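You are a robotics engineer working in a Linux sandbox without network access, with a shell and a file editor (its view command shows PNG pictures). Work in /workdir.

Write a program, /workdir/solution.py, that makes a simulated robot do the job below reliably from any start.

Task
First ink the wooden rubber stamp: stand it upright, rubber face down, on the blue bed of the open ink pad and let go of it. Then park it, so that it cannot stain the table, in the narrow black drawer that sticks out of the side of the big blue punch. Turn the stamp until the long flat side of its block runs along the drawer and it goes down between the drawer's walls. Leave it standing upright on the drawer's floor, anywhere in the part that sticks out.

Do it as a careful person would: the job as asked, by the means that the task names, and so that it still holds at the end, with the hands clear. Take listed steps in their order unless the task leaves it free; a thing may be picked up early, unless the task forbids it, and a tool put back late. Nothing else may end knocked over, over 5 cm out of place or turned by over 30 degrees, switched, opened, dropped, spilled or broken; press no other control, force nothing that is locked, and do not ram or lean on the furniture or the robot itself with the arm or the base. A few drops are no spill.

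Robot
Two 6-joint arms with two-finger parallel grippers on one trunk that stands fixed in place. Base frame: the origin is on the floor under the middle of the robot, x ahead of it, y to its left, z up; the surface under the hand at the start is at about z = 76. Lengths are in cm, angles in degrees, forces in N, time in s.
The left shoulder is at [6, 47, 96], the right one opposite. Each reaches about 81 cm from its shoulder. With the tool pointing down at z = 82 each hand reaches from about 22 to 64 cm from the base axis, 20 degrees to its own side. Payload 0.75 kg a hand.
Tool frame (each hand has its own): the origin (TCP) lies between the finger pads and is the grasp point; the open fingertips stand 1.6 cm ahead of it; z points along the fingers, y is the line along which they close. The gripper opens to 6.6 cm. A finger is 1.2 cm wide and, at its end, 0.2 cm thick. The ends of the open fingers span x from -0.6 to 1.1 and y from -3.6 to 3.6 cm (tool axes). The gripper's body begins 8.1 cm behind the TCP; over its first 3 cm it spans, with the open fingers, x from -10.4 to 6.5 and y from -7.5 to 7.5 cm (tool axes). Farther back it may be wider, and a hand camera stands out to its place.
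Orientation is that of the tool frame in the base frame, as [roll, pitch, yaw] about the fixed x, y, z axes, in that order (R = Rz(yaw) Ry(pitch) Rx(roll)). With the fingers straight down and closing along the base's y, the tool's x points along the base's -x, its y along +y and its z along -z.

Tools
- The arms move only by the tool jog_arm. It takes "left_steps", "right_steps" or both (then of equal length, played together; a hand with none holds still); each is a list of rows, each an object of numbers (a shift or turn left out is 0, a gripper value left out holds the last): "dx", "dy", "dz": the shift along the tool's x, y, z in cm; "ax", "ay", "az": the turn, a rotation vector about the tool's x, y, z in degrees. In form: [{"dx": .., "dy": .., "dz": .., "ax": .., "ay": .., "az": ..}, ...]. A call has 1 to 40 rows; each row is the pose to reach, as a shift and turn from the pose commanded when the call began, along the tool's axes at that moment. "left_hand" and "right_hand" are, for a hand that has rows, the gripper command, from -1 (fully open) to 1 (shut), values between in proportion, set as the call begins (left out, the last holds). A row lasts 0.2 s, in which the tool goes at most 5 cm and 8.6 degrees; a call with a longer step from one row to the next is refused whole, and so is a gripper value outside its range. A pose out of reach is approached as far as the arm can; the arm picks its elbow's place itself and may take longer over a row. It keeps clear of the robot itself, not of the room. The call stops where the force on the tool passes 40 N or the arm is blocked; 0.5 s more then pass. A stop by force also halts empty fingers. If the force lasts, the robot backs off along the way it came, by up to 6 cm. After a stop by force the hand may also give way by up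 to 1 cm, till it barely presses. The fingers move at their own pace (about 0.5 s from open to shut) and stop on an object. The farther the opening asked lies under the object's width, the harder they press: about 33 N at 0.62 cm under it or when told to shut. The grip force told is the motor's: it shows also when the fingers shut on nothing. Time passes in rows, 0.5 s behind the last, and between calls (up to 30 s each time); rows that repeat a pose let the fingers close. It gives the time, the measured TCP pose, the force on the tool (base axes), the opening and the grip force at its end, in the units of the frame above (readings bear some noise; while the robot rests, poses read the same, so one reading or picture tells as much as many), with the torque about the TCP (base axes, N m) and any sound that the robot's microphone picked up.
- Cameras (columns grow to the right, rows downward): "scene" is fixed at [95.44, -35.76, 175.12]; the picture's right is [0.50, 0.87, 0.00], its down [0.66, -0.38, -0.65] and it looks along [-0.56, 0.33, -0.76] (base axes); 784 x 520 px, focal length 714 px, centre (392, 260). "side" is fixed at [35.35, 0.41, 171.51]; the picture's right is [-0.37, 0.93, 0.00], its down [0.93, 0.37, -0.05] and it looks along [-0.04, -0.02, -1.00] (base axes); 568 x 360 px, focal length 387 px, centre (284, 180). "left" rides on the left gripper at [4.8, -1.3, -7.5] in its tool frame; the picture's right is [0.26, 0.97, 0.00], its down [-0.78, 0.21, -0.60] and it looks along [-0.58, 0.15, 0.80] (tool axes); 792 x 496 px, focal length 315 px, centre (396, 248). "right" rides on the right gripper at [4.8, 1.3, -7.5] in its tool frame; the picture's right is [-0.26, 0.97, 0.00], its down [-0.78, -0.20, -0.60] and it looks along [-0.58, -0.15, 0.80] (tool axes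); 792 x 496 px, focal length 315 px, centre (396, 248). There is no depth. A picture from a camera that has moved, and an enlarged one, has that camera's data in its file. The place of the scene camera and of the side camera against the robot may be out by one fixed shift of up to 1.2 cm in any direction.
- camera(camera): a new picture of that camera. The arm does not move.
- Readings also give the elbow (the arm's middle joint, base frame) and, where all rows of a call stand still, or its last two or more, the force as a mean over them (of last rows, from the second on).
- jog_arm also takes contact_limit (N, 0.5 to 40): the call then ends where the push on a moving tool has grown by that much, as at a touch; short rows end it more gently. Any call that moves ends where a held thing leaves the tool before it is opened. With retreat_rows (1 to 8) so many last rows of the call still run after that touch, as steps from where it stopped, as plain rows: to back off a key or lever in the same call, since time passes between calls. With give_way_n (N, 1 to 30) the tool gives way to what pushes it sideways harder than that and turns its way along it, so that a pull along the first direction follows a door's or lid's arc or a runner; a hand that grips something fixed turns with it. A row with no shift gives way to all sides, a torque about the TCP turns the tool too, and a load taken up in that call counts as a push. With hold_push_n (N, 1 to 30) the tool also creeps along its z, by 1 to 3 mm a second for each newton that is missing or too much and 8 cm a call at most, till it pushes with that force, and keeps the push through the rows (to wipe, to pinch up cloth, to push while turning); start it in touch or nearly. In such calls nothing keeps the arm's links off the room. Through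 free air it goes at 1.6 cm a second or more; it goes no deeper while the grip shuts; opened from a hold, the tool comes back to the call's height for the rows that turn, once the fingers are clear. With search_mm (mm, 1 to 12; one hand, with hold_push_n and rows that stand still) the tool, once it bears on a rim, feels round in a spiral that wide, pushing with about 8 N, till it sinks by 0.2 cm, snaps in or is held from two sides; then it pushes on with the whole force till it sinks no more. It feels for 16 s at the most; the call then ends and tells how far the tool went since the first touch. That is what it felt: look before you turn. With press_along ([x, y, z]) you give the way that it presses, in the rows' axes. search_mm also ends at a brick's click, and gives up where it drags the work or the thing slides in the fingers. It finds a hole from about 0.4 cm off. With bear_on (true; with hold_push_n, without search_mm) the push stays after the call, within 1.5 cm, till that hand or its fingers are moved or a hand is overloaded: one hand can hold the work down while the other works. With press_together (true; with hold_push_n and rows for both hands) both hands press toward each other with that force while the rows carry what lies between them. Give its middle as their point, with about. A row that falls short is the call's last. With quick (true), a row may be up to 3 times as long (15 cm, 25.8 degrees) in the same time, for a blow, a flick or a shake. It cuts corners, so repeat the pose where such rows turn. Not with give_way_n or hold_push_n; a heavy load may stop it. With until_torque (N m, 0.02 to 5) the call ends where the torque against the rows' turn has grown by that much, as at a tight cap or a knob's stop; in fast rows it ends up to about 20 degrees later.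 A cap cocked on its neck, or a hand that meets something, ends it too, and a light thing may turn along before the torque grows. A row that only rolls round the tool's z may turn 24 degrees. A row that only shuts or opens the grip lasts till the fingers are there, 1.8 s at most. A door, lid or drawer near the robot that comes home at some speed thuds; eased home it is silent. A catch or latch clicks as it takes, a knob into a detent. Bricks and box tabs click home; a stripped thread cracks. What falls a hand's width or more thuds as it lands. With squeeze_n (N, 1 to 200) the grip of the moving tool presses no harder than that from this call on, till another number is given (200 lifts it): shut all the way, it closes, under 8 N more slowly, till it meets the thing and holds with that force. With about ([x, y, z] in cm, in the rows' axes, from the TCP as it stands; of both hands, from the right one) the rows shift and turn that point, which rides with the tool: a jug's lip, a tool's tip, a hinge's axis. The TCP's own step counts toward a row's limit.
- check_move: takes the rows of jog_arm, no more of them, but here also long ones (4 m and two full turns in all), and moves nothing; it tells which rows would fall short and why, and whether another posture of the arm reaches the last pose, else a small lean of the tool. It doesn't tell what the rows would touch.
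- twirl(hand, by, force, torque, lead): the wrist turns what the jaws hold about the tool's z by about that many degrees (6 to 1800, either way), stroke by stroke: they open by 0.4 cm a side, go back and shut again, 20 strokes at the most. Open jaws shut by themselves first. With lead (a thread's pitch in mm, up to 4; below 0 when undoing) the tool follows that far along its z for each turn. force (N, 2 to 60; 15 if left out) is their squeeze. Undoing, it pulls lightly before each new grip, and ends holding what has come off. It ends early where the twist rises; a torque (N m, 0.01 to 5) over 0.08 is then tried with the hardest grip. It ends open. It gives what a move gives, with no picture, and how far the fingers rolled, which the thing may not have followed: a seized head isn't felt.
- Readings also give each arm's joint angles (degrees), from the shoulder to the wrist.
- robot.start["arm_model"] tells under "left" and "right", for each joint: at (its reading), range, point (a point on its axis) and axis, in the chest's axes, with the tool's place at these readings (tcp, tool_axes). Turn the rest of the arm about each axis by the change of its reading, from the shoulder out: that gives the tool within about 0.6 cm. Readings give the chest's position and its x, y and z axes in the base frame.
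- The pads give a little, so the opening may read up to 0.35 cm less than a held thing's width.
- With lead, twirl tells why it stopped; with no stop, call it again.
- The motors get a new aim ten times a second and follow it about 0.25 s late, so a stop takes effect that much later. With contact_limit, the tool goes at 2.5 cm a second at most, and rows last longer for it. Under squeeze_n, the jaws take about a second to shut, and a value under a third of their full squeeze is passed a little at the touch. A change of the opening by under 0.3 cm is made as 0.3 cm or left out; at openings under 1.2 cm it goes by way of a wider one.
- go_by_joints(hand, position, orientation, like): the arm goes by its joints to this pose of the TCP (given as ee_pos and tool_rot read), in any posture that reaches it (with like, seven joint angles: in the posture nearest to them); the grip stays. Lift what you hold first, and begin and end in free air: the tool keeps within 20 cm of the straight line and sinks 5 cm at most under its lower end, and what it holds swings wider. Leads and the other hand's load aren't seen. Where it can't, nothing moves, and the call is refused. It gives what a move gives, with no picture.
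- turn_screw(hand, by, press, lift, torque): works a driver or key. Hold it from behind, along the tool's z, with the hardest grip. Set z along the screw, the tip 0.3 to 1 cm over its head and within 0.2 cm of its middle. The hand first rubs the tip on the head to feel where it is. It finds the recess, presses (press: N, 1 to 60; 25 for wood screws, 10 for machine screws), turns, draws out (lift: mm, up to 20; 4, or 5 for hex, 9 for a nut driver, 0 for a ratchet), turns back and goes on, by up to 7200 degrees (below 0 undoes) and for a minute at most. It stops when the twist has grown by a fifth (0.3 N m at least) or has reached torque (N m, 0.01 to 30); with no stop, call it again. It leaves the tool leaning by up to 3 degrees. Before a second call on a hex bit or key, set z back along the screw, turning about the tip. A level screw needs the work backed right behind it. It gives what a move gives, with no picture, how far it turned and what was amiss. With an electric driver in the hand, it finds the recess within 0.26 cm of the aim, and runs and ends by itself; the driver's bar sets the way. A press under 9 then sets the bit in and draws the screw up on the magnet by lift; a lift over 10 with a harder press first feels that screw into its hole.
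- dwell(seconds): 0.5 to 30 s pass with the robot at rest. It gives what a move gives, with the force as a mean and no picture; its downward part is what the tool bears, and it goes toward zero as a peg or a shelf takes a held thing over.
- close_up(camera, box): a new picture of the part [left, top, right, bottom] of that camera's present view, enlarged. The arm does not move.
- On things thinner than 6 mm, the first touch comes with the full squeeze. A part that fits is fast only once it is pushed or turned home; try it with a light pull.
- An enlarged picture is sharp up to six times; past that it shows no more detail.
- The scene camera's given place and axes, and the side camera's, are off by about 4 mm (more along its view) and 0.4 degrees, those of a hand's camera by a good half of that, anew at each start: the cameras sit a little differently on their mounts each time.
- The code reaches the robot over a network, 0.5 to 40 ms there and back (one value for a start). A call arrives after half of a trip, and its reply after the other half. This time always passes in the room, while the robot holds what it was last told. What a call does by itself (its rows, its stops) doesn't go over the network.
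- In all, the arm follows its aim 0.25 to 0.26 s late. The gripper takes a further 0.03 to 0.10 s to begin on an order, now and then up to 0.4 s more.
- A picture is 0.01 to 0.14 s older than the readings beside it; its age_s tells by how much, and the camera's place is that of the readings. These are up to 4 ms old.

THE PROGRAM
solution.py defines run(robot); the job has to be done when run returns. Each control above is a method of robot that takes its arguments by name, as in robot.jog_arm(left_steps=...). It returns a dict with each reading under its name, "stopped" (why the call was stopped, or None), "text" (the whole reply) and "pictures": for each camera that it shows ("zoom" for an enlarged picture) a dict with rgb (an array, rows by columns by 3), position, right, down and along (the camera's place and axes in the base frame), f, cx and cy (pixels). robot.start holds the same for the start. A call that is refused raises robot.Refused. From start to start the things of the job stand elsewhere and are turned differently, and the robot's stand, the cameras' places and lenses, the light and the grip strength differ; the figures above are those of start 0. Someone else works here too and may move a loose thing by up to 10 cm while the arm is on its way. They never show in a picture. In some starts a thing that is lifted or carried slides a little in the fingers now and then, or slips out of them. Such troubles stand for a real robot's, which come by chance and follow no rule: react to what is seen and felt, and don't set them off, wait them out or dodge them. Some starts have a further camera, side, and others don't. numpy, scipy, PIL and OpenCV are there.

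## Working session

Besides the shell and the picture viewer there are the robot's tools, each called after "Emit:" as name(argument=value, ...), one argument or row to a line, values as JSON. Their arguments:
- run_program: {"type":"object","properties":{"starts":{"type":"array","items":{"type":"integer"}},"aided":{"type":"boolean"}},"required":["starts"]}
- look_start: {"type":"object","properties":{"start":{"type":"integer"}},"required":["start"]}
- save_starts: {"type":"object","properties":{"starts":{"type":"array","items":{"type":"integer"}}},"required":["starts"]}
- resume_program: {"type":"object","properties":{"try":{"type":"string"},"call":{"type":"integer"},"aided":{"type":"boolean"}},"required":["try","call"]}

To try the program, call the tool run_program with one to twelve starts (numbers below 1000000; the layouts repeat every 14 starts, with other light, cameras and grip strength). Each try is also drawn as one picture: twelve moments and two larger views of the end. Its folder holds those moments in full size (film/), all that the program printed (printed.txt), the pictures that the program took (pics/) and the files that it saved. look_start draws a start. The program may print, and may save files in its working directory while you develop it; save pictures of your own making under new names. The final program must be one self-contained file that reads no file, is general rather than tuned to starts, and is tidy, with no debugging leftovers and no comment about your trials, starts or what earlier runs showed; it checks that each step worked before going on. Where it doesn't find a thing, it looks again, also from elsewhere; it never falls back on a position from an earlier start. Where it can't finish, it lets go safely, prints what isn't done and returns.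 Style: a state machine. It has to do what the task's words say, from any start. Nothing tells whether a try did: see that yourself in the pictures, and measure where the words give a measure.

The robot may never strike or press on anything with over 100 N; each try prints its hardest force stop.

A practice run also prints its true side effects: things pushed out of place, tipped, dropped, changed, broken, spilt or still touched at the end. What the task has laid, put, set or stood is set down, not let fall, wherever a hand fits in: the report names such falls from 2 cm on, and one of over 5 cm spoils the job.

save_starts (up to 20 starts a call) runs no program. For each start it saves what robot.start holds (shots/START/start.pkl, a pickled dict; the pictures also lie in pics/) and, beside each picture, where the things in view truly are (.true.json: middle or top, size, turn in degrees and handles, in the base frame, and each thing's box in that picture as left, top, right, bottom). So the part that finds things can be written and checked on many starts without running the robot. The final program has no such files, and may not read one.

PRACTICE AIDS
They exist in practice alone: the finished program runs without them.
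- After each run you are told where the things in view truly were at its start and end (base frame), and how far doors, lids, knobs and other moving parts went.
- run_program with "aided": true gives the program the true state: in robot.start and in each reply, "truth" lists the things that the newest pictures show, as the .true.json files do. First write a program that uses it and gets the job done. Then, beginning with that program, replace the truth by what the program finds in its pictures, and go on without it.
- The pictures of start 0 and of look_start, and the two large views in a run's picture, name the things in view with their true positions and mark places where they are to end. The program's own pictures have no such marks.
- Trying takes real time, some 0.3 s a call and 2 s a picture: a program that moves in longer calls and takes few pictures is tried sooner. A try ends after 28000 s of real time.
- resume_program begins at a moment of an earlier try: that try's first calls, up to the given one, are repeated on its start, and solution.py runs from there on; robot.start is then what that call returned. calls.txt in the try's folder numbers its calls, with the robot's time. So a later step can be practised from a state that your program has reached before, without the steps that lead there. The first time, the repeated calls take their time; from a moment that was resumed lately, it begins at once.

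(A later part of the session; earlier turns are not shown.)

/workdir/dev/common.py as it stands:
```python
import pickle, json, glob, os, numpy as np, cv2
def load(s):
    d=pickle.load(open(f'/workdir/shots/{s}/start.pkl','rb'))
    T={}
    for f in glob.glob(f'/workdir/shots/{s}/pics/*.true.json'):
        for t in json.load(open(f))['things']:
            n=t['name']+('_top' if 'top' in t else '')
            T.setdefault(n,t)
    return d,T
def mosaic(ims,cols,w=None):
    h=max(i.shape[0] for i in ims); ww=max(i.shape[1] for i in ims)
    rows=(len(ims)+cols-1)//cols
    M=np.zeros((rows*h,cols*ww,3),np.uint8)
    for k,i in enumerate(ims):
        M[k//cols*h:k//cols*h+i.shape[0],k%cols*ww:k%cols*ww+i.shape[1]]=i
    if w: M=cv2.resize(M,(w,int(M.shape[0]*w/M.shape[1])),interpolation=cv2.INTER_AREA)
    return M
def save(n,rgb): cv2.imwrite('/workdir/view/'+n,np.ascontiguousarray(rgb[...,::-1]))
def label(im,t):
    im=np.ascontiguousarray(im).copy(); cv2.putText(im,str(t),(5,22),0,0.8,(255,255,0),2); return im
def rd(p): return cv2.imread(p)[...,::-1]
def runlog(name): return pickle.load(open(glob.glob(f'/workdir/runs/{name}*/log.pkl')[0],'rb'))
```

View /workdir/view/a.png

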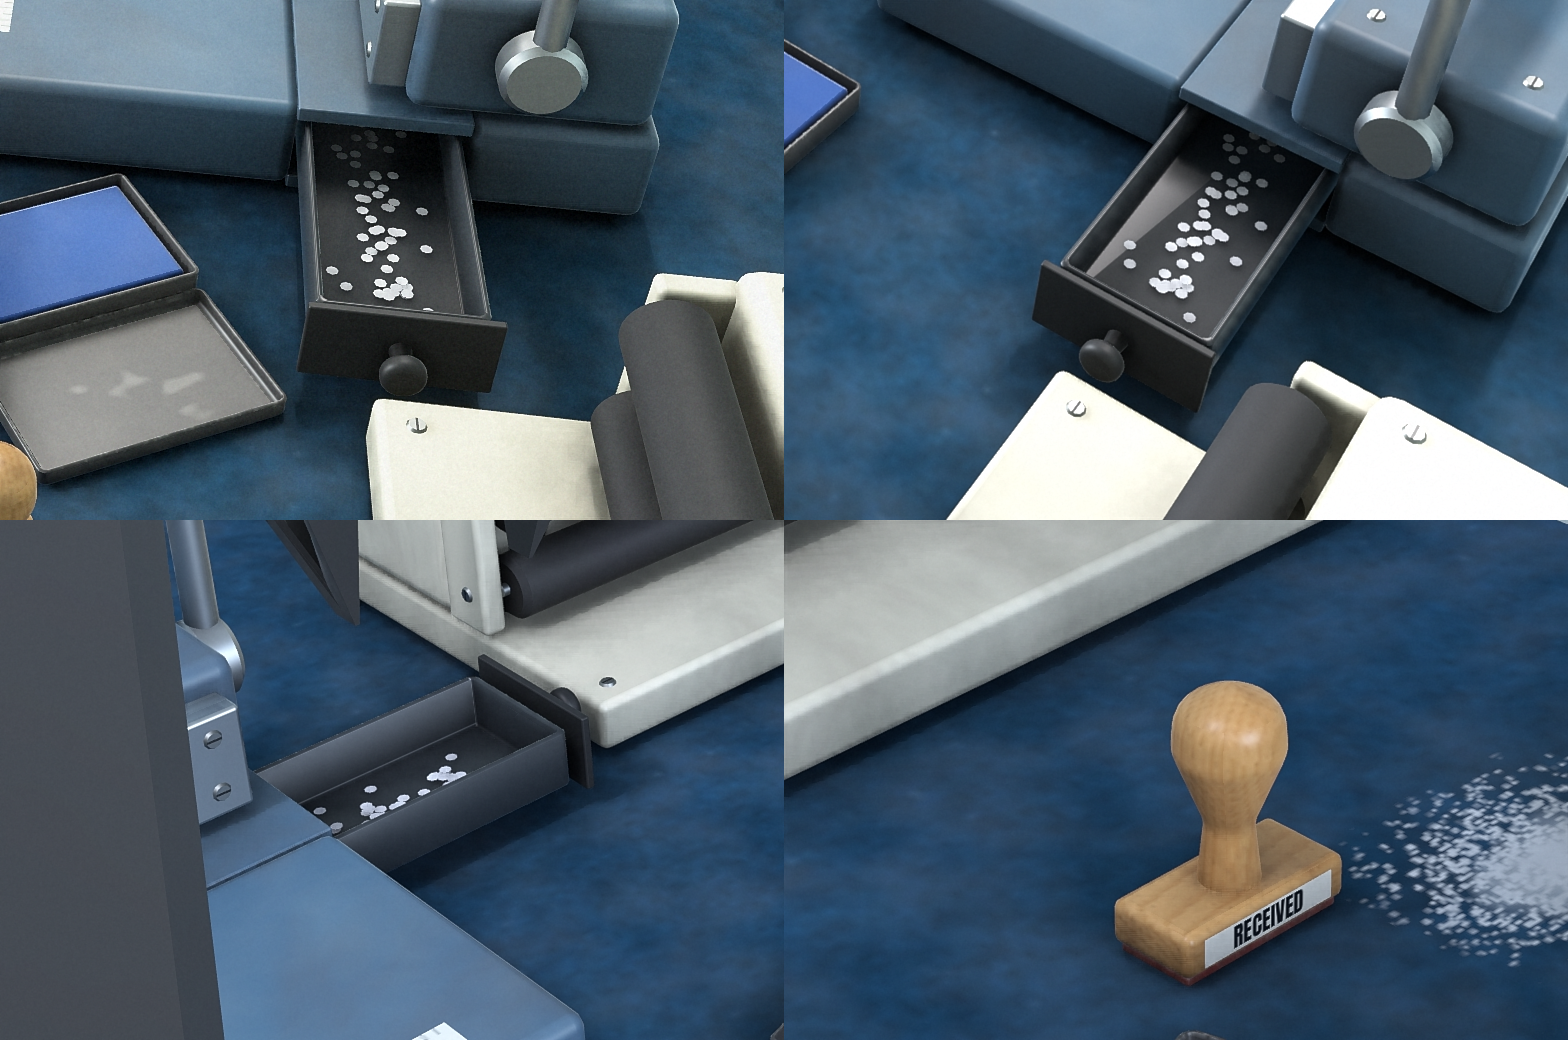

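Emit:
save_starts(
  starts=[20,21,22,23,24,25,26,27,28,29,30,31,32,33,34,35,36,37,38,39],
)

```text
shots/20: start.pkl, pics/000_scene.true.json, pics/000_right.true.json, pics/000_left.true.json, pics/000_side.true.json
shots/21: start.pkl, pics/000_scene.true.json, pics/000_right.true.json, pics/000_left.true.json, pics/000_side.true.json
shots/22: start.pkl, pics/000_scene.true.json, pics/000_right.true.json, pics/000_left.true.json, pics/000_side.true.json
shots/23: start.pkl, pics/000_scene.true.json, pics/000_right.true.json, pics/000_left.true.json, pics/000_side.true.json
shots/24: start.pkl, pics/000_scene.true.json, pics/000_right.true.json, pics/000_left.true.json, pics/000_side.true.json
shots/25: start.pkl, pics/000_scene.true.json, pics/000_right.true.json, pics/000_left.true.json, pics/000_side.true.json
shots/26: start.pkl, pics/000_scene.true.json, pics/000_right.true.json, pics/000_left.true.json, pics/000_side.true.json
shots/27: start.pkl, pics/000_scene.true.json, pics/000_right.true.json, pics/000_left.true.json, pics/000_side.true.json
shots/28: start.pkl, pics/000_scene.true.json, pics/000_right.true.json, pics/000_left.true.json, pics/000_side.true.json
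shots/29: start.pkl, pics/000_scene.true.json, pics/000_right.true.json, pics/000_left.true.json, pics/000_side.true.json
shots/30: start.pkl, pics/000_scene.true.json, pics/000_right.true.json, pics/000_left.true.json, pics/000_side.true.json
shots/31: start.pkl, pics/000_scene.true.json, pics/000_right.true.json, pics/000_left.true.json, pics/000_side.true.json
shots/32: start.pkl, pics/000_scene.true.json, pics/000_right.true.json, pics/000_left.true.json, pics/000_side.true.json
shots/33: start.pkl, pics/000_scene.true.json, pics/000_right.true.json, pics/000_left.true.json, pics/000_side.true.json
shots/34: start.pkl, pics/000_scene.true.json, pics/000_right.true.json, pics/000_left.true.json, pics/000_side.true.json
shots/35: start.pkl, pics/000_scene.true.json, pics/000_right.true.json, pics/000_left.true.json, pics/000_side.true.json
shots/36: start.pkl, pics/000_scene.true.json, pics/000_right.true.json, pics/000_left.true.json, pics/000_side.true.json
shots/37: start.pkl, pics/000_scene.true.json, pics/000_right.true.json, pics/000_left.true.json, pics/000_side.true.json
shots/38: start.pkl, pics/000_scene.true.json, pics/000_right.true.json, pics/000_left.true.json, pics/000_side.true.json
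shots/39: start.pkl, pics/000_scene.true.json, pics/000_right.true.json, pics/000_left.true.json, pics/000_side.true.json
```

Emit:
save_starts(
  starts=[40,41,42,43,44,45,46,47,48,49,50,51,52,53,54,55,56,57,58,59],
)

```text
shots/40: start.pkl, pics/000_scene.true.json, pics/000_right.true.json, pics/000_left.true.json, pics/000_side.true.json
shots/41: start.pkl, pics/000_scene.true.json, pics/000_right.true.json, pics/000_left.true.json, pics/000_side.true.json
shots/42: start.pkl, pics/000_scene.true.json, pics/000_right.true.json, pics/000_left.true.json, pics/000_side.true.json
shots/43: start.pkl, pics/000_scene.true.json, pics/000_right.true.json, pics/000_left.true.json, pics/000_side.true.json
shots/44: start.pkl, pics/000_scene.true.json, pics/000_right.true.json, pics/000_left.true.json, pics/000_side.true.json
shots/45: start.pkl, pics/000_scene.true.json, pics/000_right.true.json, pics/000_left.true.json, pics/000_side.true.json
shots/46: start.pkl, pics/000_scene.true.json, pics/000_right.true.json, pics/000_left.true.json, pics/000_side.true.json
shots/47: start.pkl, pics/000_scene.true.json, pics/000_right.true.json, pics/000_left.true.json, pics/000_side.true.json
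shots/48: start.pkl, pics/000_scene.true.json, pics/000_right.true.json, pics/000_left.true.json, pics/000_side.true.json
shots/49: start.pkl, pics/000_scene.true.json, pics/000_right.true.json, pics/000_left.true.json, pics/000_side.true.json
shots/50: start.pkl, pics/000_scene.true.json, pics/000_right.true.json, pics/000_left.true.json, pics/000_side.true.json
shots/51: start.pkl, pics/000_scene.true.json, pics/000_right.true.json, pics/000_left.true.json, pics/000_side.true.json
shots/52: start.pkl, pics/000_scene.true.json, pics/000_right.true.json, pics/000_left.true.json, pics/000_side.true.json
shots/53: start.pkl, pics/000_scene.true.json, pics/000_right.true.json, pics/000_left.true.json, pics/000_side.true.json
shots/54: start.pkl, pics/000_scene.true.json, pics/000_right.true.json, pics/000_left.true.json, pics/000_side.true.json
shots/55: start.pkl, pics/000_scene.true.json, pics/000_right.true.json, pics/000_left.true.json, pics/000_side.true.json
shots/56: start.pkl, pics/000_scene.true.json, pics/000_right.true.json, pics/000_left.true.json, pics/000_side.true.json
shots/57: start.pkl, pics/000_scene.true.json, pics/000_right.true.json, pics/000_left.true.json, pics/000_side.true.json
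shots/58: start.pkl, pics/000_scene.true.json, pics/000_right.true.json, pics/000_left.true.json, pics/000_side.true.json
shots/59: start.pkl, pics/000_scene.true.json, pics/000_right.true.json, pics/000_left.true.json, pics/000_side.true.json
```

Emit:
save_starts(
  starts=[60,61,62,63,64,65,66,67,68,69,70,71,72,73,74,75,76,77,78,79],
)

```text
shots/60: start.pkl, pics/000_scene.true.json, pics/000_right.true.json, pics/000_left.true.json, pics/000_side.true.json
shots/61: start.pkl, pics/000_scene.true.json, pics/000_right.true.json, pics/000_left.true.json, pics/000_side.true.json
shots/62: start.pkl, pics/000_scene.true.json, pics/000_right.true.json, pics/000_left.true.json, pics/000_side.true.json
shots/63: start.pkl, pics/000_scene.true.json, pics/000_right.true.json, pics/000_left.true.json, pics/000_side.true.json
shots/64: start.pkl, pics/000_scene.true.json, pics/000_right.true.json, pics/000_left.true.json, pics/000_side.true.json
shots/65: start.pkl, pics/000_scene.true.json, pics/000_right.true.json, pics/000_left.true.json, pics/000_side.true.json
shots/66: start.pkl, pics/000_scene.true.json, pics/000_right.true.json, pics/000_left.true.json, pics/000_side.true.json
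shots/67: start.pkl, pics/000_scene.true.json, pics/000_right.true.json, pics/000_left.true.json, pics/000_side.true.json
shots/68: start.pkl, pics/000_scene.true.json, pics/000_right.true.json, pics/000_left.true.json, pics/000_side.true.json
shots/69: start.pkl, pics/000_scene.true.json, pics/000_right.true.json, pics/000_left.true.json, pics/000_side.true.json
shots/70: start.pkl, pics/000_scene.true.json, pics/000_right.true.json, pics/000_left.true.json, pics/000_side.true.json
shots/71: start.pkl, pics/000_scene.true.json, pics/000_right.true.json, pics/000_left.true.json, pics/000_side.true.json
shots/72: start.pkl, pics/000_scene.true.json, pics/000_right.true.json, pics/000_left.true.json, pics/000_side.true.json
shots/73: start.pkl, pics/000_scene.true.json, pics/000_right.true.json, pics/000_left.true.json, pics/000_side.true.json
shots/74: start.pkl, pics/000_scene.true.json, pics/000_right.true.json, pics/000_left.true.json, pics/000_side.true.json
shots/75: start.pkl, pics/000_scene.true.json, pics/000_right.true.json, pics/000_left.true.json, pics/000_side.true.json
shots/76: start.pkl, pics/000_scene.true.json, pics/000_right.true.json, pics/000_left.true.json, pics/000_side.true.json
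shots/77: start.pkl, pics/000_scene.true.json, pics/000_right.true.json, pics/000_left.true.json, pics/000_side.true.json
shots/78: start.pkl, pics/000_scene.true.json, pics/000_right.true.json, pics/000_left.true.json, pics/000_side.true.json
shots/79: start.pkl, pics/000_scene.true.json, pics/000_right.true.json, pics/000_left.true.json, pics/000_side.true.json
```

Emit:
save_starts(
  starts=[900080,900081,900082,900083,900084,900085,900086,900087,900088,900089,900090,900091,900092,900093,90,104,118,132,146,160],
)

```text
shots/900080: start.pkl, pics/000_scene.true.json, pics/000_right.true.json, pics/000_left.true.json, pics/000_side.true.json
shots/900081: start.pkl, pics/000_scene.true.json, pics/000_right.true.json, pics/000_left.true.json, pics/000_side.true.json
shots/900082: start.pkl, pics/000_scene.true.json, pics/000_right.true.json, pics/000_left.true.json, pics/000_side.true.json
shots/900083: start.pkl, pics/000_scene.true.json, pics/000_right.true.json, pics/000_left.true.json, pics/000_side.true.json
shots/900084: start.pkl, pics/000_scene.true.json, pics/000_right.true.json, pics/000_left.true.json, pics/000_side.true.json
shots/900085: start.pkl, pics/000_scene.true.json, pics/000_right.true.json, pics/000_left.true.json, pics/000_side.true.json
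shots/900086: start.pkl, pics/000_scene.true.json, pics/000_right.true.json, pics/000_left.true.json, pics/000_side.true.json
shots/900087: start.pkl, pics/000_scene.true.json, pics/000_right.true.json, pics/000_left.true.json, pics/000_side.true.json
shots/900088: start.pkl, pics/000_scene.true.json, pics/000_right.true.json, pics/000_left.true.json, pics/000_side.true.json
shots/900089: start.pkl, pics/000_scene.true.json, pics/000_right.true.json, pics/000_left.true.json, pics/000_side.true.json
shots/900090: start.pkl, pics/000_scene.true.json, pics/000_right.true.json, pics/000_left.true.json, pics/000_side.true.json
shots/900091: start.pkl, pics/000_scene.true.json, pics/000_right.true.json, pics/000_left.true.json, pics/000_side.true.json
shots/900092: start.pkl, pics/000_scene.true.json, pics/000_right.true.json, pics/000_left.true.json, pics/000_side.true.json
shots/900093: start.pkl, pics/000_scene.true.json, pics/000_right.true.json, pics/000_left.true.json, pics/000_side.true.json
shots/90: start.pkl, pics/000_scene.true.json, pics/000_right.true.json, pics/000_left.true.json, pics/000_side.true.json
shots/104: start.pkl, pics/000_scene.true.json, pics/000_right.true.json, pics/000_left.true.json, pics/000_side.true.json
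shots/118: start.pkl, pics/000_scene.true.json, pics/000_right.true.json, pics/000_left.true.json, pics/000_side.true.json
shots/132: start.pkl, pics/000_scene.true.json, pics/000_right.true.json, pics/000_left.true.json, pics/000_side.true.json
shots/146: start.pkl, pics/000_scene.true.json, pics/000_right.true.json, pics/000_left.true.json, pics/000_side.true.json
shots/160: start.pkl, pics/000_scene.true.json, pics/000_right.true.json, pics/000_left.true.json, pics/000_side.true.json
```

```bash
cd /workdir/dev; cat >> common.py <<'E'
def starts(): return sorted(int(s) for s in os.listdir('/workdir/shots'))
def proj(p,X):
    d=np.asarray(X,float)-p['position']; z=d@p['along']
    return np.stack([p['cx']+p['f']*(d@p['right'])/z,p['cy']+p['f']*(d@p['down'])/z],-1)
def drawer_truth(T):
    d=T['punch drawer_top']; a=np.radians(d['yaw']); u=np.array([np.cos(a),np.sin(a),0])
    o=np.array(d['top'])+5.4*u; o[2]=76
    return o,a
E
python3 -c "
from common import *
ims=[];lay={};ns=0
for s in starts():
    d,T=load(s)
    key=(tuple(T['rubber stamp']['centre']),tuple(np.round(T['ink pad_top']['top'])),tuple(np.round(T['punch drawer_top']['top'])))
    lay.setdefault(key,[]).append(s)
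    ns+='side' not in d['pictures']
    p=d['pictures']['scene']
    o,a=drawer_truth(T); u=np.array([np.cos(a),np.sin(a),0])
    c=proj(p,o+6*u+[0,0,2]).astype(int)
    im=cv2.copyMakeBorder(p['rgb'],200,200,200,200,0)[c[1]+130:c[1]+270,c[0]+115:c[0]+285].copy()
    cv2.putText(im,str(s),(2,12),0,0.4,(255,255,0),1); ims.append(im)
print(len(lay),'layouts; no side:',ns)
for k,v in lay.items(): print(v)
save('a.png',mosaic(ims,10))
"
```

```text
Traceback (most recent call last):
  File "<string>", line 6, in <module>
    key=(tuple(T['rubber stamp']['centre']),tuple(np.round(T['ink pad_top']['top'])),tuple(np.round(T['punch drawer_top']['top'])))
                                                                                                    ~^^^^^^^^^^^^^^^^^^^^
KeyError: 'punch drawer_top'
```

View /workdir/view/a.png

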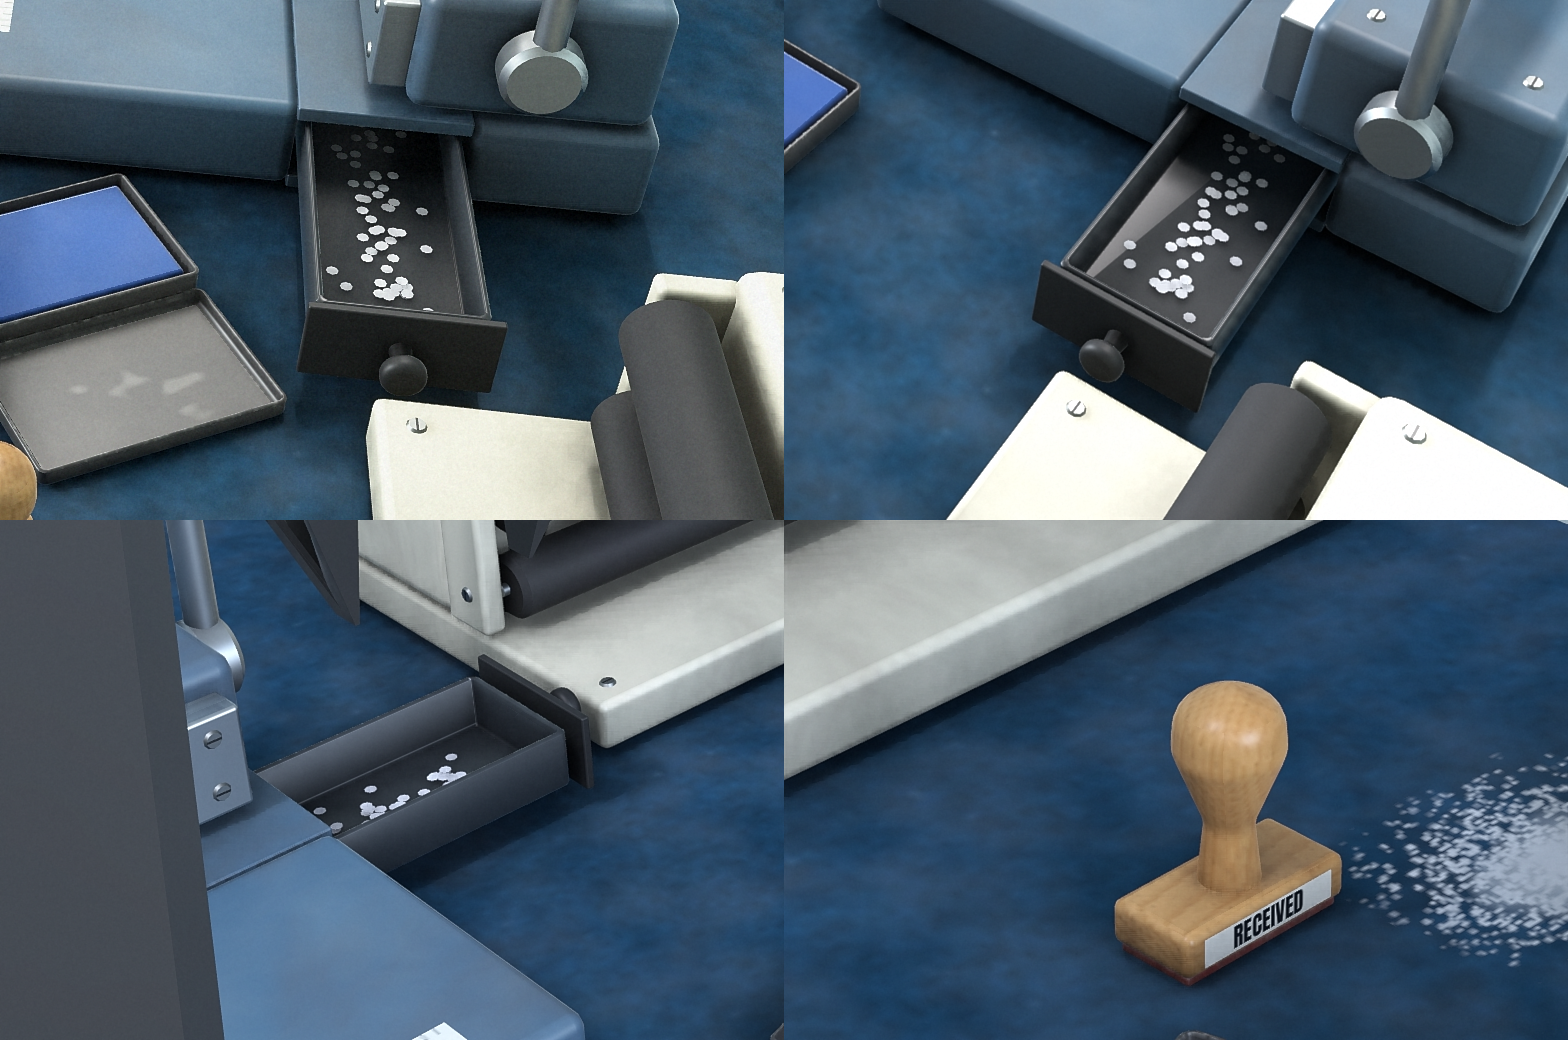

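```bash
cd /workdir/dev; python3 - <<'E'
s=open('common.py').read()
s=s.replace("    return d,T\n","    if int(s)>=14:\n        for f in glob.glob(f'/workdir/shots/{int(s)%14}/pics/*.true.json'):\n            for t in json.load(open(f))['things']:\n                T.setdefault(t['name']+('_top' if 'top' in t else ''),dict(t,hidden=True))\n    return d,T\n")
open('common.py','w').write(s)
from common import *
ims=[];lay={};ns=0
for s in starts():
    d,T=load(s)
    key=(tuple(T['rubber stamp']['centre']),tuple(np.round(T['ink pad_top']['top'])),tuple(np.round(T['punch drawer_top']['top'])))
    lay.setdefault(key,[]).append(s)
    for n in ('rubber stamp','ink pad_top','punch drawer_top'):
        if T[n].get('hidden'): print(s,n,'hidden')
    ns+='side' not in d['pictures']
    p=d['pictures']['scene']
    o,a=drawer_truth(T); u=np.array([np.cos(a),np.sin(a),0])
    c=proj(p,o+6*u+[0,0,2]).astype(int)
    im=cv2.copyMakeBorder(p['rgb'],400,400,400,400,0)[c[1]+330:c[1]+470,c[0]+315:c[0]+485].copy()
    cv2.putText(im,str(s),(2,12),0,0.4,(255,255,0),1); ims.append(im)
print(len(lay),'layouts; no side:',ns)
for k,v in lay.items(): print(v)
save('a.png',mosaic(ims,10))
E
```

```text
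118 punch drawer_top hidden
14 layouts; no side: 0
[0, 14, 28, 42, 56, 70, 900088]
[1, 15, 29, 43, 57, 71, 900089]
[2, 16, 30, 44, 58, 72, 900090]
[3, 17, 31, 45, 59, 73, 900091]
[4, 18, 32, 46, 60, 74, 900092]
[5, 19, 33, 47, 61, 75, 900093]
[6, 20, 34, 48, 62, 76, 90, 104, 118, 132, 146, 160, 900080]
[7, 21, 35, 49, 63, 77, 900081]
[8, 22, 36, 50, 64, 78, 900082]
[9, 23, 37, 51, 65, 79, 900083]
[10, 24, 38, 52, 66, 900084]
[11, 25, 39, 53, 67, 900085]
[12, 26, 40, 54, 68, 900086]
[13, 27, 41, 55, 69, 900087]
```

View /workdir/view/a.png

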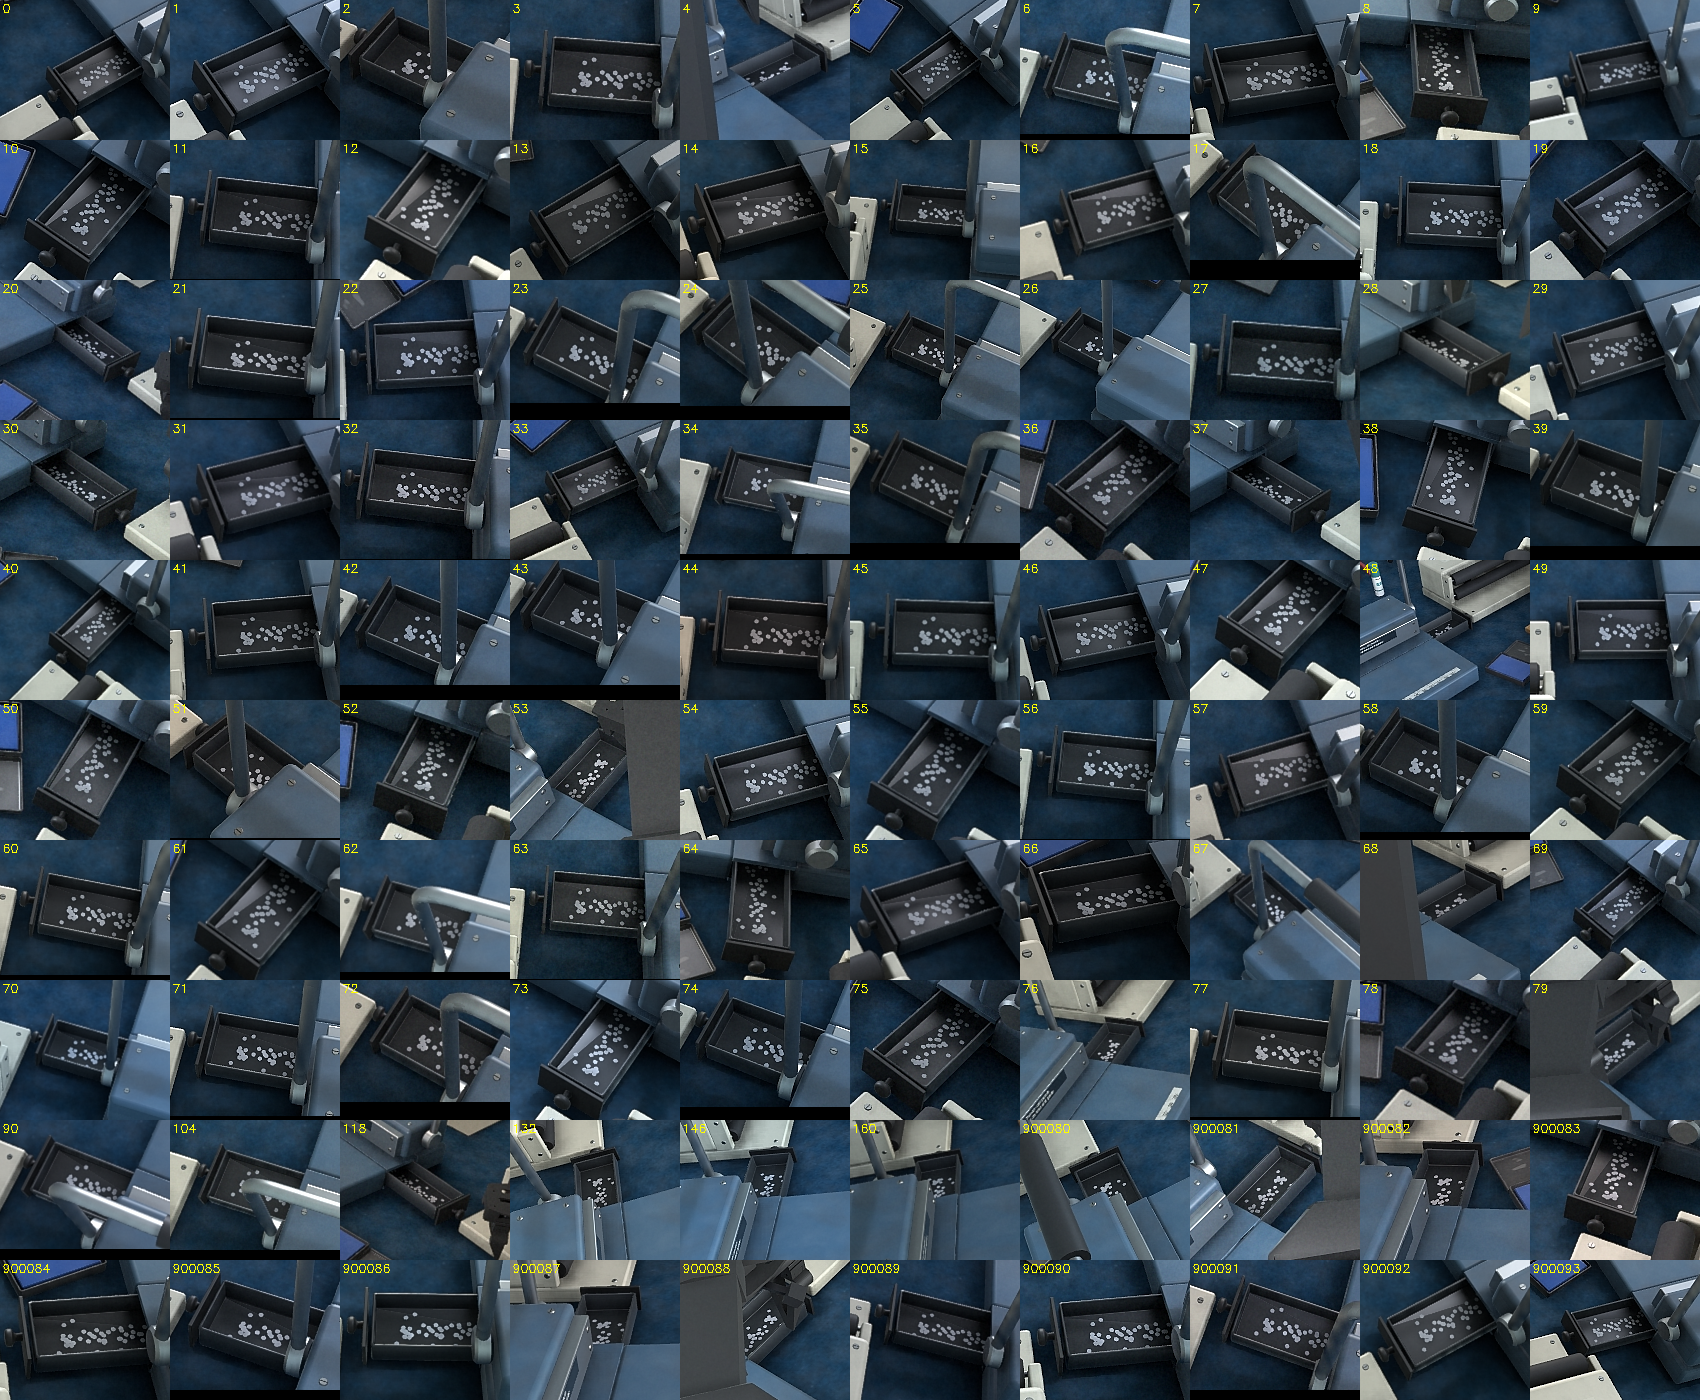

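```bash
cd /workdir/dev; cat > tri.py <<'E'
from common import *
from scipy.optimize import least_squares
def Z(run,i): return runlog(run)[i][1]['pictures']['zoom']
# local frame: u outward (-y), v=+x, z up ; origin (54.2, punch_y-18, 76)
obs={
 ('003_start8',3,18):dict(ptl=(308,306),ptr=(507,325),pbl=(299,371),pbr=(491,392),bl=(299,109),br=(473,122),hub=(543,77),knob=(403,376),rr=(492,319),basebr=(640,215)),
 ('003_start12',3,13):dict(ptl=(258,263),ptr=(431,354),pbl=(248,318),pbr=(414,411),bl=(395,89),br=(559,165),hub=(610,147),knob=(316,360),rl=(277,265),rr=(431,344),basebr=(718,314)),
 ('002_start0',3,13):dict(ptl=(240,243),ptr=(357,395),pbl=(233,289),pbr=(349,447),bl=(506,98),knob=(259,363),hub=(650,248),rl=(264,247),rr=(371,385)),
 ('003_start4',3,18):dict(ptr=(484,135),ptl=(589,193),pbl=(594,263),rr=(473,156),rl=(568,210),bl=(332,311)),
}
names=sorted({k for o in obs.values() for k in o}); pics=[Z(r,i) for r,i,_ in obs]
def res(x):
    P=x[:3*len(names)].reshape(-1,3); C=x[3*len(names):].reshape(-1,3); r=[]
    for (k,o),p,c in zip(obs.items(),pics,C):
        for n,uv in o.items():
            u,v,z=P[names.index(n)]
            r+=list(proj(p,np.array([54.2+v,k[2]-u,76+z])+c)-uv)
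        r+=list(c/0.7)
    g=lambda n:P[names.index(n)]
    r+=[100*(g('ptl')[1]+g('ptr')[1]),100*g('bl')[0],100*(g('knob')[2]-2.8)]
    return np.array(r)
s=least_squares(res,np.zeros(3*len(names)+12)); print(np.abs(s.fun).max())
for n,p in zip(names+['c']*4,s.x.reshape(-1,3)): print(n,p.round(2))
E
python3 tri.py; python3 - <<'E'
import sys; sys.path.insert(0,'/workdir/dev')
from common import *
st={}
for s in starts():
    d,T=load(s); o,a=drawer_truth(T); u=np.array([np.cos(a),np.sin(a),0]); v=np.array([-u[1],u[0],0]); z=np.array([0,0,1.])
    S=np.array(T['rubber stamp']['centre'])
    pts=dict(wood=S+2*z,bed=T['ink pad_top']['top'],table=S-3.9*z+7*v,punch=o-9*u-9*v+4.8*z,drawer=o+8*u+3*z,roller=o+25*u+0.5*v+2*z)
    for cam in ('scene','side'):
        p=d['pictures'][cam]
        for n,X in pts.items():
            c=proj(p,X).astype(int); r=4 if n!='drawer' else 10
            im=p['rgb'][max(0,c[1]-r):max(0,c[1]+r+1),max(0,c[0]-r):max(0,c[0]+r+1)]
            if im.size:
                m=np.median(im.reshape(-1,3),0); l=np.log(m+4)
                hsv=cv2.cvtColor(np.float32([[m]])/255,cv2.COLOR_RGB2HSV)[0,0]
                st.setdefault((n,cam),[]).append(np.r_[hsv[0],hsv[1],m.max(),l[0]-l[1],l[2]-l[1]])
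np.set_printoptions(precision=2,suppress=True,linewidth=200)
for k,v in st.items():
    if k[1]=='scene': print(k); print(np.percentile(v,[0,3,10,50,90,97,100],axis=0).T)
E
```

```text
2.630039564226422
basebr [-0.54 11.8   0.36]
bl [ 0.   -3.76  4.85]
br [-0.35  3.8   4.64]
hub [1.39 5.74 8.56]
knob [13.97  0.03  2.8 ]
pbl [12.49 -3.7   1.1 ]
pbr [12.32  3.84  0.9 ]
ptl [12.49 -3.73  4.61]
ptr [12.33  3.73  4.57]
rl [11.6  -3.32  4.03]
rr [11.43  3.41  3.99]
c [-0.41 -0.89  0.28]
c [-0.16  0.92 -1.11]
c [ 1.28  0.71 -0.02]
c [-1.15 -0.97 -0.45]
('wood', 'scene')
[[ 29.23  30.43  30.93  33.61  36.19  37.96 334.29]
 [  0.09   0.36   0.39   0.45   0.49   0.51   0.55]
 [ 80.    96.85 107.9  140.   175.1  207.24 241.  ]
 [  0.05   0.14   0.17   0.21   0.25   0.27   0.32]
 [ -0.47  -0.43  -0.4   -0.36  -0.3   -0.27   0.04]]
('bed', 'scene')
[[219.26 219.69 220.25 221.07 222.54 223.34 223.7 ]
 [  0.51   0.52   0.55   0.63   0.67   0.69   0.7 ]
 [ 88.   110.88 119.9  139.5  161.1  170.18 183.  ]
 [ -0.53  -0.49  -0.47  -0.41  -0.3   -0.27  -0.25]
 [  0.41   0.45   0.47   0.55   0.58   0.61   0.64]]
('table', 'scene')
[[203.72 205.26 205.89 207.55 209.27 209.39 210.61]
 [  0.48   0.52   0.54   0.6    0.66   0.68   0.69]
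 [ 49.    60.97  65.9   74.    84.1   89.03  98.  ]
 [ -0.71  -0.68  -0.64  -0.54  -0.45  -0.43  -0.39]
 [  0.21   0.25   0.26   0.31   0.35   0.35   0.39]]
('punch', 'scene')
[[176.67 195.54 205.51 208.87 212.01 213.35 218.18]
 [  0.07   0.1    0.22   0.33   0.39   0.43   0.47]
 [ 59.    75.82 114.8  142.   161.   169.12 180.  ]
 [ -0.36  -0.31  -0.28  -0.22  -0.15  -0.06  -0.03]
 [ -0.01   0.03   0.11   0.17   0.21   0.22   0.26]]
('drawer', 'scene')
[[192.   200.   202.5  210.   220.   225.15 330.  ]
 [  0.03   0.06   0.09   0.16   0.26   0.33   0.39]
 [ 29.    35.97  38.9   55.    74.1   83.15 125.  ]
 [ -0.26  -0.2   -0.15  -0.08  -0.04  -0.01   0.05]
 [  0.02   0.02   0.04   0.08   0.14   0.17   0.21]]
('roller', 'scene')
[[ 32.5   37.4   45.53  80.   163.2  189.78 210.  ]
 [  0.02   0.03   0.03   0.06   0.1    0.14   0.16]
 [ 37.    77.88 151.   167.   182.   202.36 213.  ]
 [ -0.09  -0.07  -0.05  -0.02   0.02   0.05   0.07]
 [ -0.12  -0.1   -0.08  -0.05  -0.01   0.01   0.04]]
```

```bash
mkdir -p /workdir/dev/parts; cd /workdir/dev; cat > parts/10_geometry.py <<'E'
import cv2
import numpy as np
from scipy import ndimage
from scipy.spatial.transform import Rotation

# ---------------------------------------------------------------------------
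# Geometry. Lengths are in cm, angles in degrees, poses are 4 x 4 matrices.
# ---------------------------------------------------------------------------

TABLE = 76.0
UP = np.array([0.0, 0.0, 1.0])


def norm(v):
    return np.linalg.norm(v, axis=-1)


def unit(v):
    return v / np.maximum(norm(v), 1e-9)[..., None]


def wrap(angle, period=360.0):
    return (angle + period / 2) % period - period / 2


def turn(vector):
    return Rotation.from_rotvec(vector, degrees=True).as_matrix()


def turn_vector(matrix):
    return Rotation.from_matrix(matrix).as_rotvec(degrees=True)


def frame(place, axes=np.eye(3)):
    pose = np.eye(4)
    pose[:3, :3], pose[:3, 3] = axes, place
    return pose


def level(place, yaw):
    return frame(place, turn(yaw * UP))


def bearing(vector):
    return np.degrees(np.arctan2(vector[..., 1], vector[..., 0]))


def yaw_of(pose):
    return bearing(pose[:3, 0])


def tilt_of(pose):
    return np.degrees(np.arccos(np.clip(pose[2, 2], -1, 1)))


def inverse(pose):
    return frame(-pose[:3, :3].T @ pose[:3, 3], pose[:3, :3].T)


def carry(pose, points):
    """Points given in the pose's own axes, in the axes that the pose is given in."""
    return np.asarray(points, float) @ pose[:3, :3].T + pose[:3, 3]


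def shifted(pose, shift):
    return frame(pose[:3, 3] + shift, pose[:3, :3])


def nudged(pose, step):
    """The pose shifted by step[:3] and turned on the spot by step[3:]."""
    return frame(pose[:3, 3] + step[:3], turn(step[3:]) @ pose[:3, :3])


def step_between(start, end):
    return np.r_[end[:3, 3] - start[:3, 3], turn_vector(end[:3, :3] @ start[:3, :3].T)]


class View:
    """A picture together with its camera."""

    def __init__(self, picture):
        self.rgb = np.asarray(picture["rgb"], np.float32)
        self.size = np.array(self.rgb.shape[1::-1])
        self.eye = np.array(picture["position"], float)
        self.axes = np.array([picture[key] for key in ("right", "down", "along")], float)
        self.f = picture["f"]
        self.centre = np.array([picture["cx"], picture["cy"]]) - 0.5
        self.smooth = cv2.GaussianBlur(self.rgb, (0, 0), 0.9)
        self.hue, self.sat, self.val = cv2.split(cv2.cvtColor(self.smooth, cv2.COLOR_RGB2HSV))

    def depth(self, points):
        return (points - self.eye) @ self.axes[2]

    def project(self, points):
        local = (points - self.eye) @ self.axes.T
        return self.centre + self.f * local[..., :2] / np.maximum(local[..., 2:], 1e-3)

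    def holds(self, pixels, border=2):
        return np.all((pixels >= border) & (pixels <= self.size - 1 - border), axis=-1)

    def rays(self, pixels):
        flat = (np.asarray(pixels, float) - self.centre) / self.f
        return unit(flat @ self.axes[:2] + self.axes[2])

    def on_level(self, pixels, height):
        rays = self.rays(pixels)
        return self.eye + rays * (height - self.eye[2]) / np.minimum(rays[..., 2:], -1e-3)


def sample(image, pixels):
    return ndimage.map_coordinates(image, [pixels[..., 1], pixels[..., 0]], order=1, mode="nearest")


E
cat > fitshape.py <<'E'
from common import *
exec(open('parts/10_geometry.py').read())
from scipy.optimize import least_squares
np.set_printoptions(precision=2,suppress=True,linewidth=200)
def outline(view,mask,feat,n=300):
    c=max(cv2.findContours(mask.astype(np.uint8),cv2.RETR_EXTERNAL,cv2.CHAIN_APPROX_NONE)[0],key=cv2.contourArea)[:,0].astype(float)
    c=c[::max(1,len(c)//n)]; c=c[view.holds(c,4)]
    m=cv2.GaussianBlur(mask.astype(np.float32),(0,0),2); gy,gx=np.gradient(m)
    nr=-unit(np.stack([sample(gx,c),sample(gy,c)],-1))
    t=np.arange(-2,4.01,0.25); pr=sample(feat,c[:,None]+t[:,None]*nr[:,None])
    g=np.maximum(pr[:,:-4]-pr[:,4:],0)**4+1e-9
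    return c+nr*((g*t[2:-2]).sum(1)/g.sum(1))[:,None]
def boxgap(o,d,c,h,r):
    e1=unit(np.cross(d,[0.3,0.5,0.1])); e2=np.cross(d,e1); a=np.arange(8)*np.pi/8
    N=np.concatenate([unit(np.cross(d[:,None],np.eye(3))),e1[:,None]*np.cos(a)[:,None]+e2[:,None]*np.sin(a)[:,None]],1)
    return (np.abs(N@(c-o))-np.abs(N)@(h-r)).max(1)-r
runs=['002_start0']+['003_start%d'%s for s in (2,3,4,6,8,12)]
Zs=np.array([2.0,2.8,3.5,4.0,4.5,5.0,5.5,6.0])
data=[];pads=[]
for r in runs:
    L=runlog(r); d,T=load(r.split('start')[1])
    for i in ((1,) if r[2]=='2' else (1,4)):
        v=View(L[i][1]['pictures']['zoom']); m=(v.hue>17)&(v.hue<44)&(v.sat>0.25)&(v.val>30)
        px=outline(v,m,v.smooth[...,0]-v.smooth[...,2]); t=T['rubber stamp']
        data.append((v,px,level(np.array(t['centre'])-3.9*UP,t['yaw'])))
        v=View(L[i+1][1]['pictures']['zoom']); m=(v.hue>215)&(v.hue<235)&(v.sat>0.42)&(v.val>60)
        m=cv2.morphologyEx(m.astype(np.uint8),cv2.MORPH_OPEN,np.ones((5,5)))
        px=outline(v,m,v.smooth[...,2]-v.smooth[...,1]); t=T['ink pad_top']
        pads.append((v,px,level(np.array(t['top']),t['yaw'])))
def gap(v,px,P,s):
    I=inverse(P); o=carry(I,v.eye); d=v.rays(px)@P[:3,:3]
    zz=np.linspace(2,s[0],26); rr=np.interp(zz,np.r_[Zs,s[0]],np.r_[s[1:9],7.8-s[0]])
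    g=(norm(np.cross(zz[:,None]*UP-o,d[:,None]))-rr).min(1)
    return np.minimum(g,boxgap(o,d,s[9]*UP,s[10:13],s[13]))
def res(x):
    s=x[:14]; return np.concatenate([np.r_[gap(v,px,nudged(P,np.r_[c[:3],0,0,c[3]]),s),c*0.01] for (v,px,P),c in zip(data,x[14:].reshape(-1,4))])
x=np.r_[6.3,.8,.7,.6,.7,.9,1.2,1.35,1.45,1.2,3.1,1.6,.8,.3,np.zeros(4*len(data))]
f=lambda y:res(np.r_[x[:14],y]); x[14:]=least_squares(f,x[14:],loss='cauchy',f_scale=0.3,max_nfev=15).x
s=least_squares(res,x,loss='cauchy',f_scale=0.03,max_nfev=20); print(s.x[:14],np.percentile(np.abs(s.fun),[50,80,95])); print(s.x[14:].reshape(-1,4).T)
def res2(x):
    out=[]
    for (v,px,P),c in zip(pads,x[4:].reshape(-1,4)):
        P=nudged(P,np.r_[c[:3],0,0,c[3]]); o=carry(inverse(P),v.eye); d=v.rays(px)@P[:3,:3]
        out+=[boxgap(o,d,-x[2]*UP,x[:3],x[3]),c*0.01]
    return np.concatenate(out)
x=np.r_[4.8,2.9,.2,.15,s.x[14:]]
s=least_squares(res2,x,loss='cauchy',f_scale=0.05,max_nfev=30); print(s.x[:4],np.percentile(np.abs(s.fun),[50,80,95])); print(s.x[4:].reshape(-1,4).T)
E
time python3 fitshape.py
```

```text
[6.2  0.89 0.79 0.72 0.89 0.83 1.31 1.35 1.6  0.94 3.15 1.53 0.74 0.35] [0.01 0.03 0.27]
[[ 0.95 -0.74 -0.06  0.89  0.71  0.72  0.14  0.15  0.42 -0.27 -0.35 -0.45  0.05]
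 [ 0.76 -0.64  0.1   0.51 -2.07 -2.74 -1.13 -0.5  -1.05  0.04  0.13  1.08  0.41]
 [-1.08 -0.73 -1.24 -0.09 -4.91 -2.29 -1.95 -0.83 -1.75 -0.74 -1.94 -1.52 -1.98]
 [ 0.72 -0.16  0.26  0.63 -1.11 -0.1   0.62 -0.21  0.28  0.19 -0.   -0.08  0.02]]
[4.48 2.79 0.13 0.14] [0.01 0.01 0.04]
[[ 7.81  5.89  0.98  6.6   0.47 -5.47 -2.95  6.13  3.7  -0.17  1.12  3.67  1.18]
 [-2.98  2.92  0.63  0.65  2.59  3.73 -0.3  -2.94  3.39 -6.15 -1.31 -4.15  0.58]
 [ 9.32  5.32  9.8   7.38  9.04  4.71  8.97  9.16 10.81  4.87  8.78  5.05  9.01]
 [-0.1  -0.19 -0.09  0.56  0.07 -1.12 -0.64  0.18  0.28 -0.26 -0.32  0.28  0.45]]
real	0m24.659s
user	0m29.985s
sys	0m0.440s
```

```bash
cd /workdir/dev; python3 - <<'E'
s=open('fitshape.py').read()
s=s[:s.index('def res(x):')]+'''
def res(x):
    out=[]
    for (v,px,P),(v2,px2,P2),c in zip(data,pads,x[18:].reshape(-1,6)):
        P=nudged(P,np.r_[c[:3],0,0,c[3]]); out+=[gap(v,px,P,x[:14])*90/v.depth(P[:3,3]),c[:4]*0.02,c[4:]*0.1]
        P=nudged(P2,np.r_[c[:3]+[c[4],c[5],0],0,0,c[3]]); o=carry(inverse(P),v2.eye); d=v2.rays(px2)@P[:3,:3]
        out+=[boxgap(o,d,-x[16]*UP,x[14:17],x[17])*90/v.depth(P[:3,3])]
    out+=[np.full(300,x[10]-3.1)*0.3,np.diff(x[1:9],2)*0.1,np.repeat(x[18:].reshape(-1,6).mean(0)[:3],30)*0.02]
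    return np.concatenate(out)
x=np.r_[6.3,.8,.7,.6,.7,.9,1.2,1.35,1.45,1.0,3.1,1.6,.7,.3,5,3.1,.2,.15,np.zeros(6*len(data))]
f=lambda y:res(np.r_[x[:18],y]); x[18:]=least_squares(f,x[18:],loss='cauchy',f_scale=0.3,max_nfev=12).x
s=least_squares(res,x,loss='cauchy',f_scale=0.03,max_nfev=20); print(s.x[:18],np.percentile(np.abs(s.fun),[50,80,95])); print(s.x[18:].reshape(-1,6).T)
'''
open('fitshape.py','w').write(s)
E
time python3 fitshape.py
```

```text
[6.21 0.89 0.78 0.72 0.82 1.   1.19 1.36 1.57 1.03 3.1  1.51 0.73 0.32 5.   3.11 0.16 0.21] [0.01 0.02 0.1 ]
[[ 1.25 -0.3  -0.01  1.31  0.45 -0.42 -0.46  1.    0.88 -0.27 -0.14 -0.11  0.09]
 [ 0.65 -0.27  0.39  0.64 -0.   -1.57 -0.84 -0.57 -0.35 -0.07  0.17  0.7   0.62]
 [-0.64 -0.38  0.12  0.44 -0.46 -1.33 -0.57  0.37 -0.43 -0.63 -0.54 -0.91 -0.72]
 [ 0.   -0.16 -0.    0.59  0.07 -1.07 -0.55  0.12  0.33 -0.14 -0.29  0.12  0.34]
 [-0.11 -0.12 -0.06 -0.15 -0.    0.2   0.    0.01 -0.1  -0.02  0.05  0.09  0.01]
 [ 0.07  0.13  0.03  0.02  0.13  0.11  0.08 -0.07 -0.01  0.19  0.12  0.02  0.09]]
real	0m40.650s
user	0m46.298s
sys	0m0.404s
```

```bash
cd /workdir/dev; cat > ov.py <<'E'
from common import *
exec(open('parts/10_geometry.py').read())
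import itertools
def draw_box(im,v,P,lo,hi,col):
    C=np.array(list(itertools.product(*zip(lo,hi))),float)
    for i in range(8):
        for b in (1,2,4):
            if not i&b:
                pts=carry(P,np.linspace(C[i],C[i|b],30)); ok=v.depth(pts)>1
                cv2.polylines(im,[np.int32(np.clip(v.project(pts[ok]),-5e3,5e3)*16)],False,col,1,cv2.LINE_AA,4)
if __name__=='__main__':
    B=[((0,-3.4,1.0),(11.7,3.4,4.0)),((12.2,-3.75,1.0),(12.6,3.75,4.6)),((-36,-3.8,4.2),(0,3.8,4.8)),((-36,-20.2,.3),(0,-3.8,4.8)),((-36,3.8,.3),(0,11.8,4.8)),((-36,1.2,5.1),(0,11.5,11.2)),((-36,-.6,5.5),(-.6,1.2,10.3)),((0,5,8.5),(1.6,6.6,32))]
    ims=[]
    for r,y,c in (('003_start8',18,[-.41,-.89,.28]),('003_start12',13,[-.16,.92,-1.11]),('002_start0',13,[1.28,.71,-.02]),('003_start4',18,[-1.15,-.97,-.45])):
        p=runlog(r)[3][1]['pictures']['zoom']; v=View(p); im=np.uint8(255*(p['rgb']/255)**0.6)
        for lo,hi in B: draw_box(im,v,level(np.array([54.2,y+.18,76])+c,-90),lo,hi,(255,255,0))
        ims.append(im)
    save('a.png',mosaic(ims,2))
E
python3 ov.py
```

```text
(no output)
```

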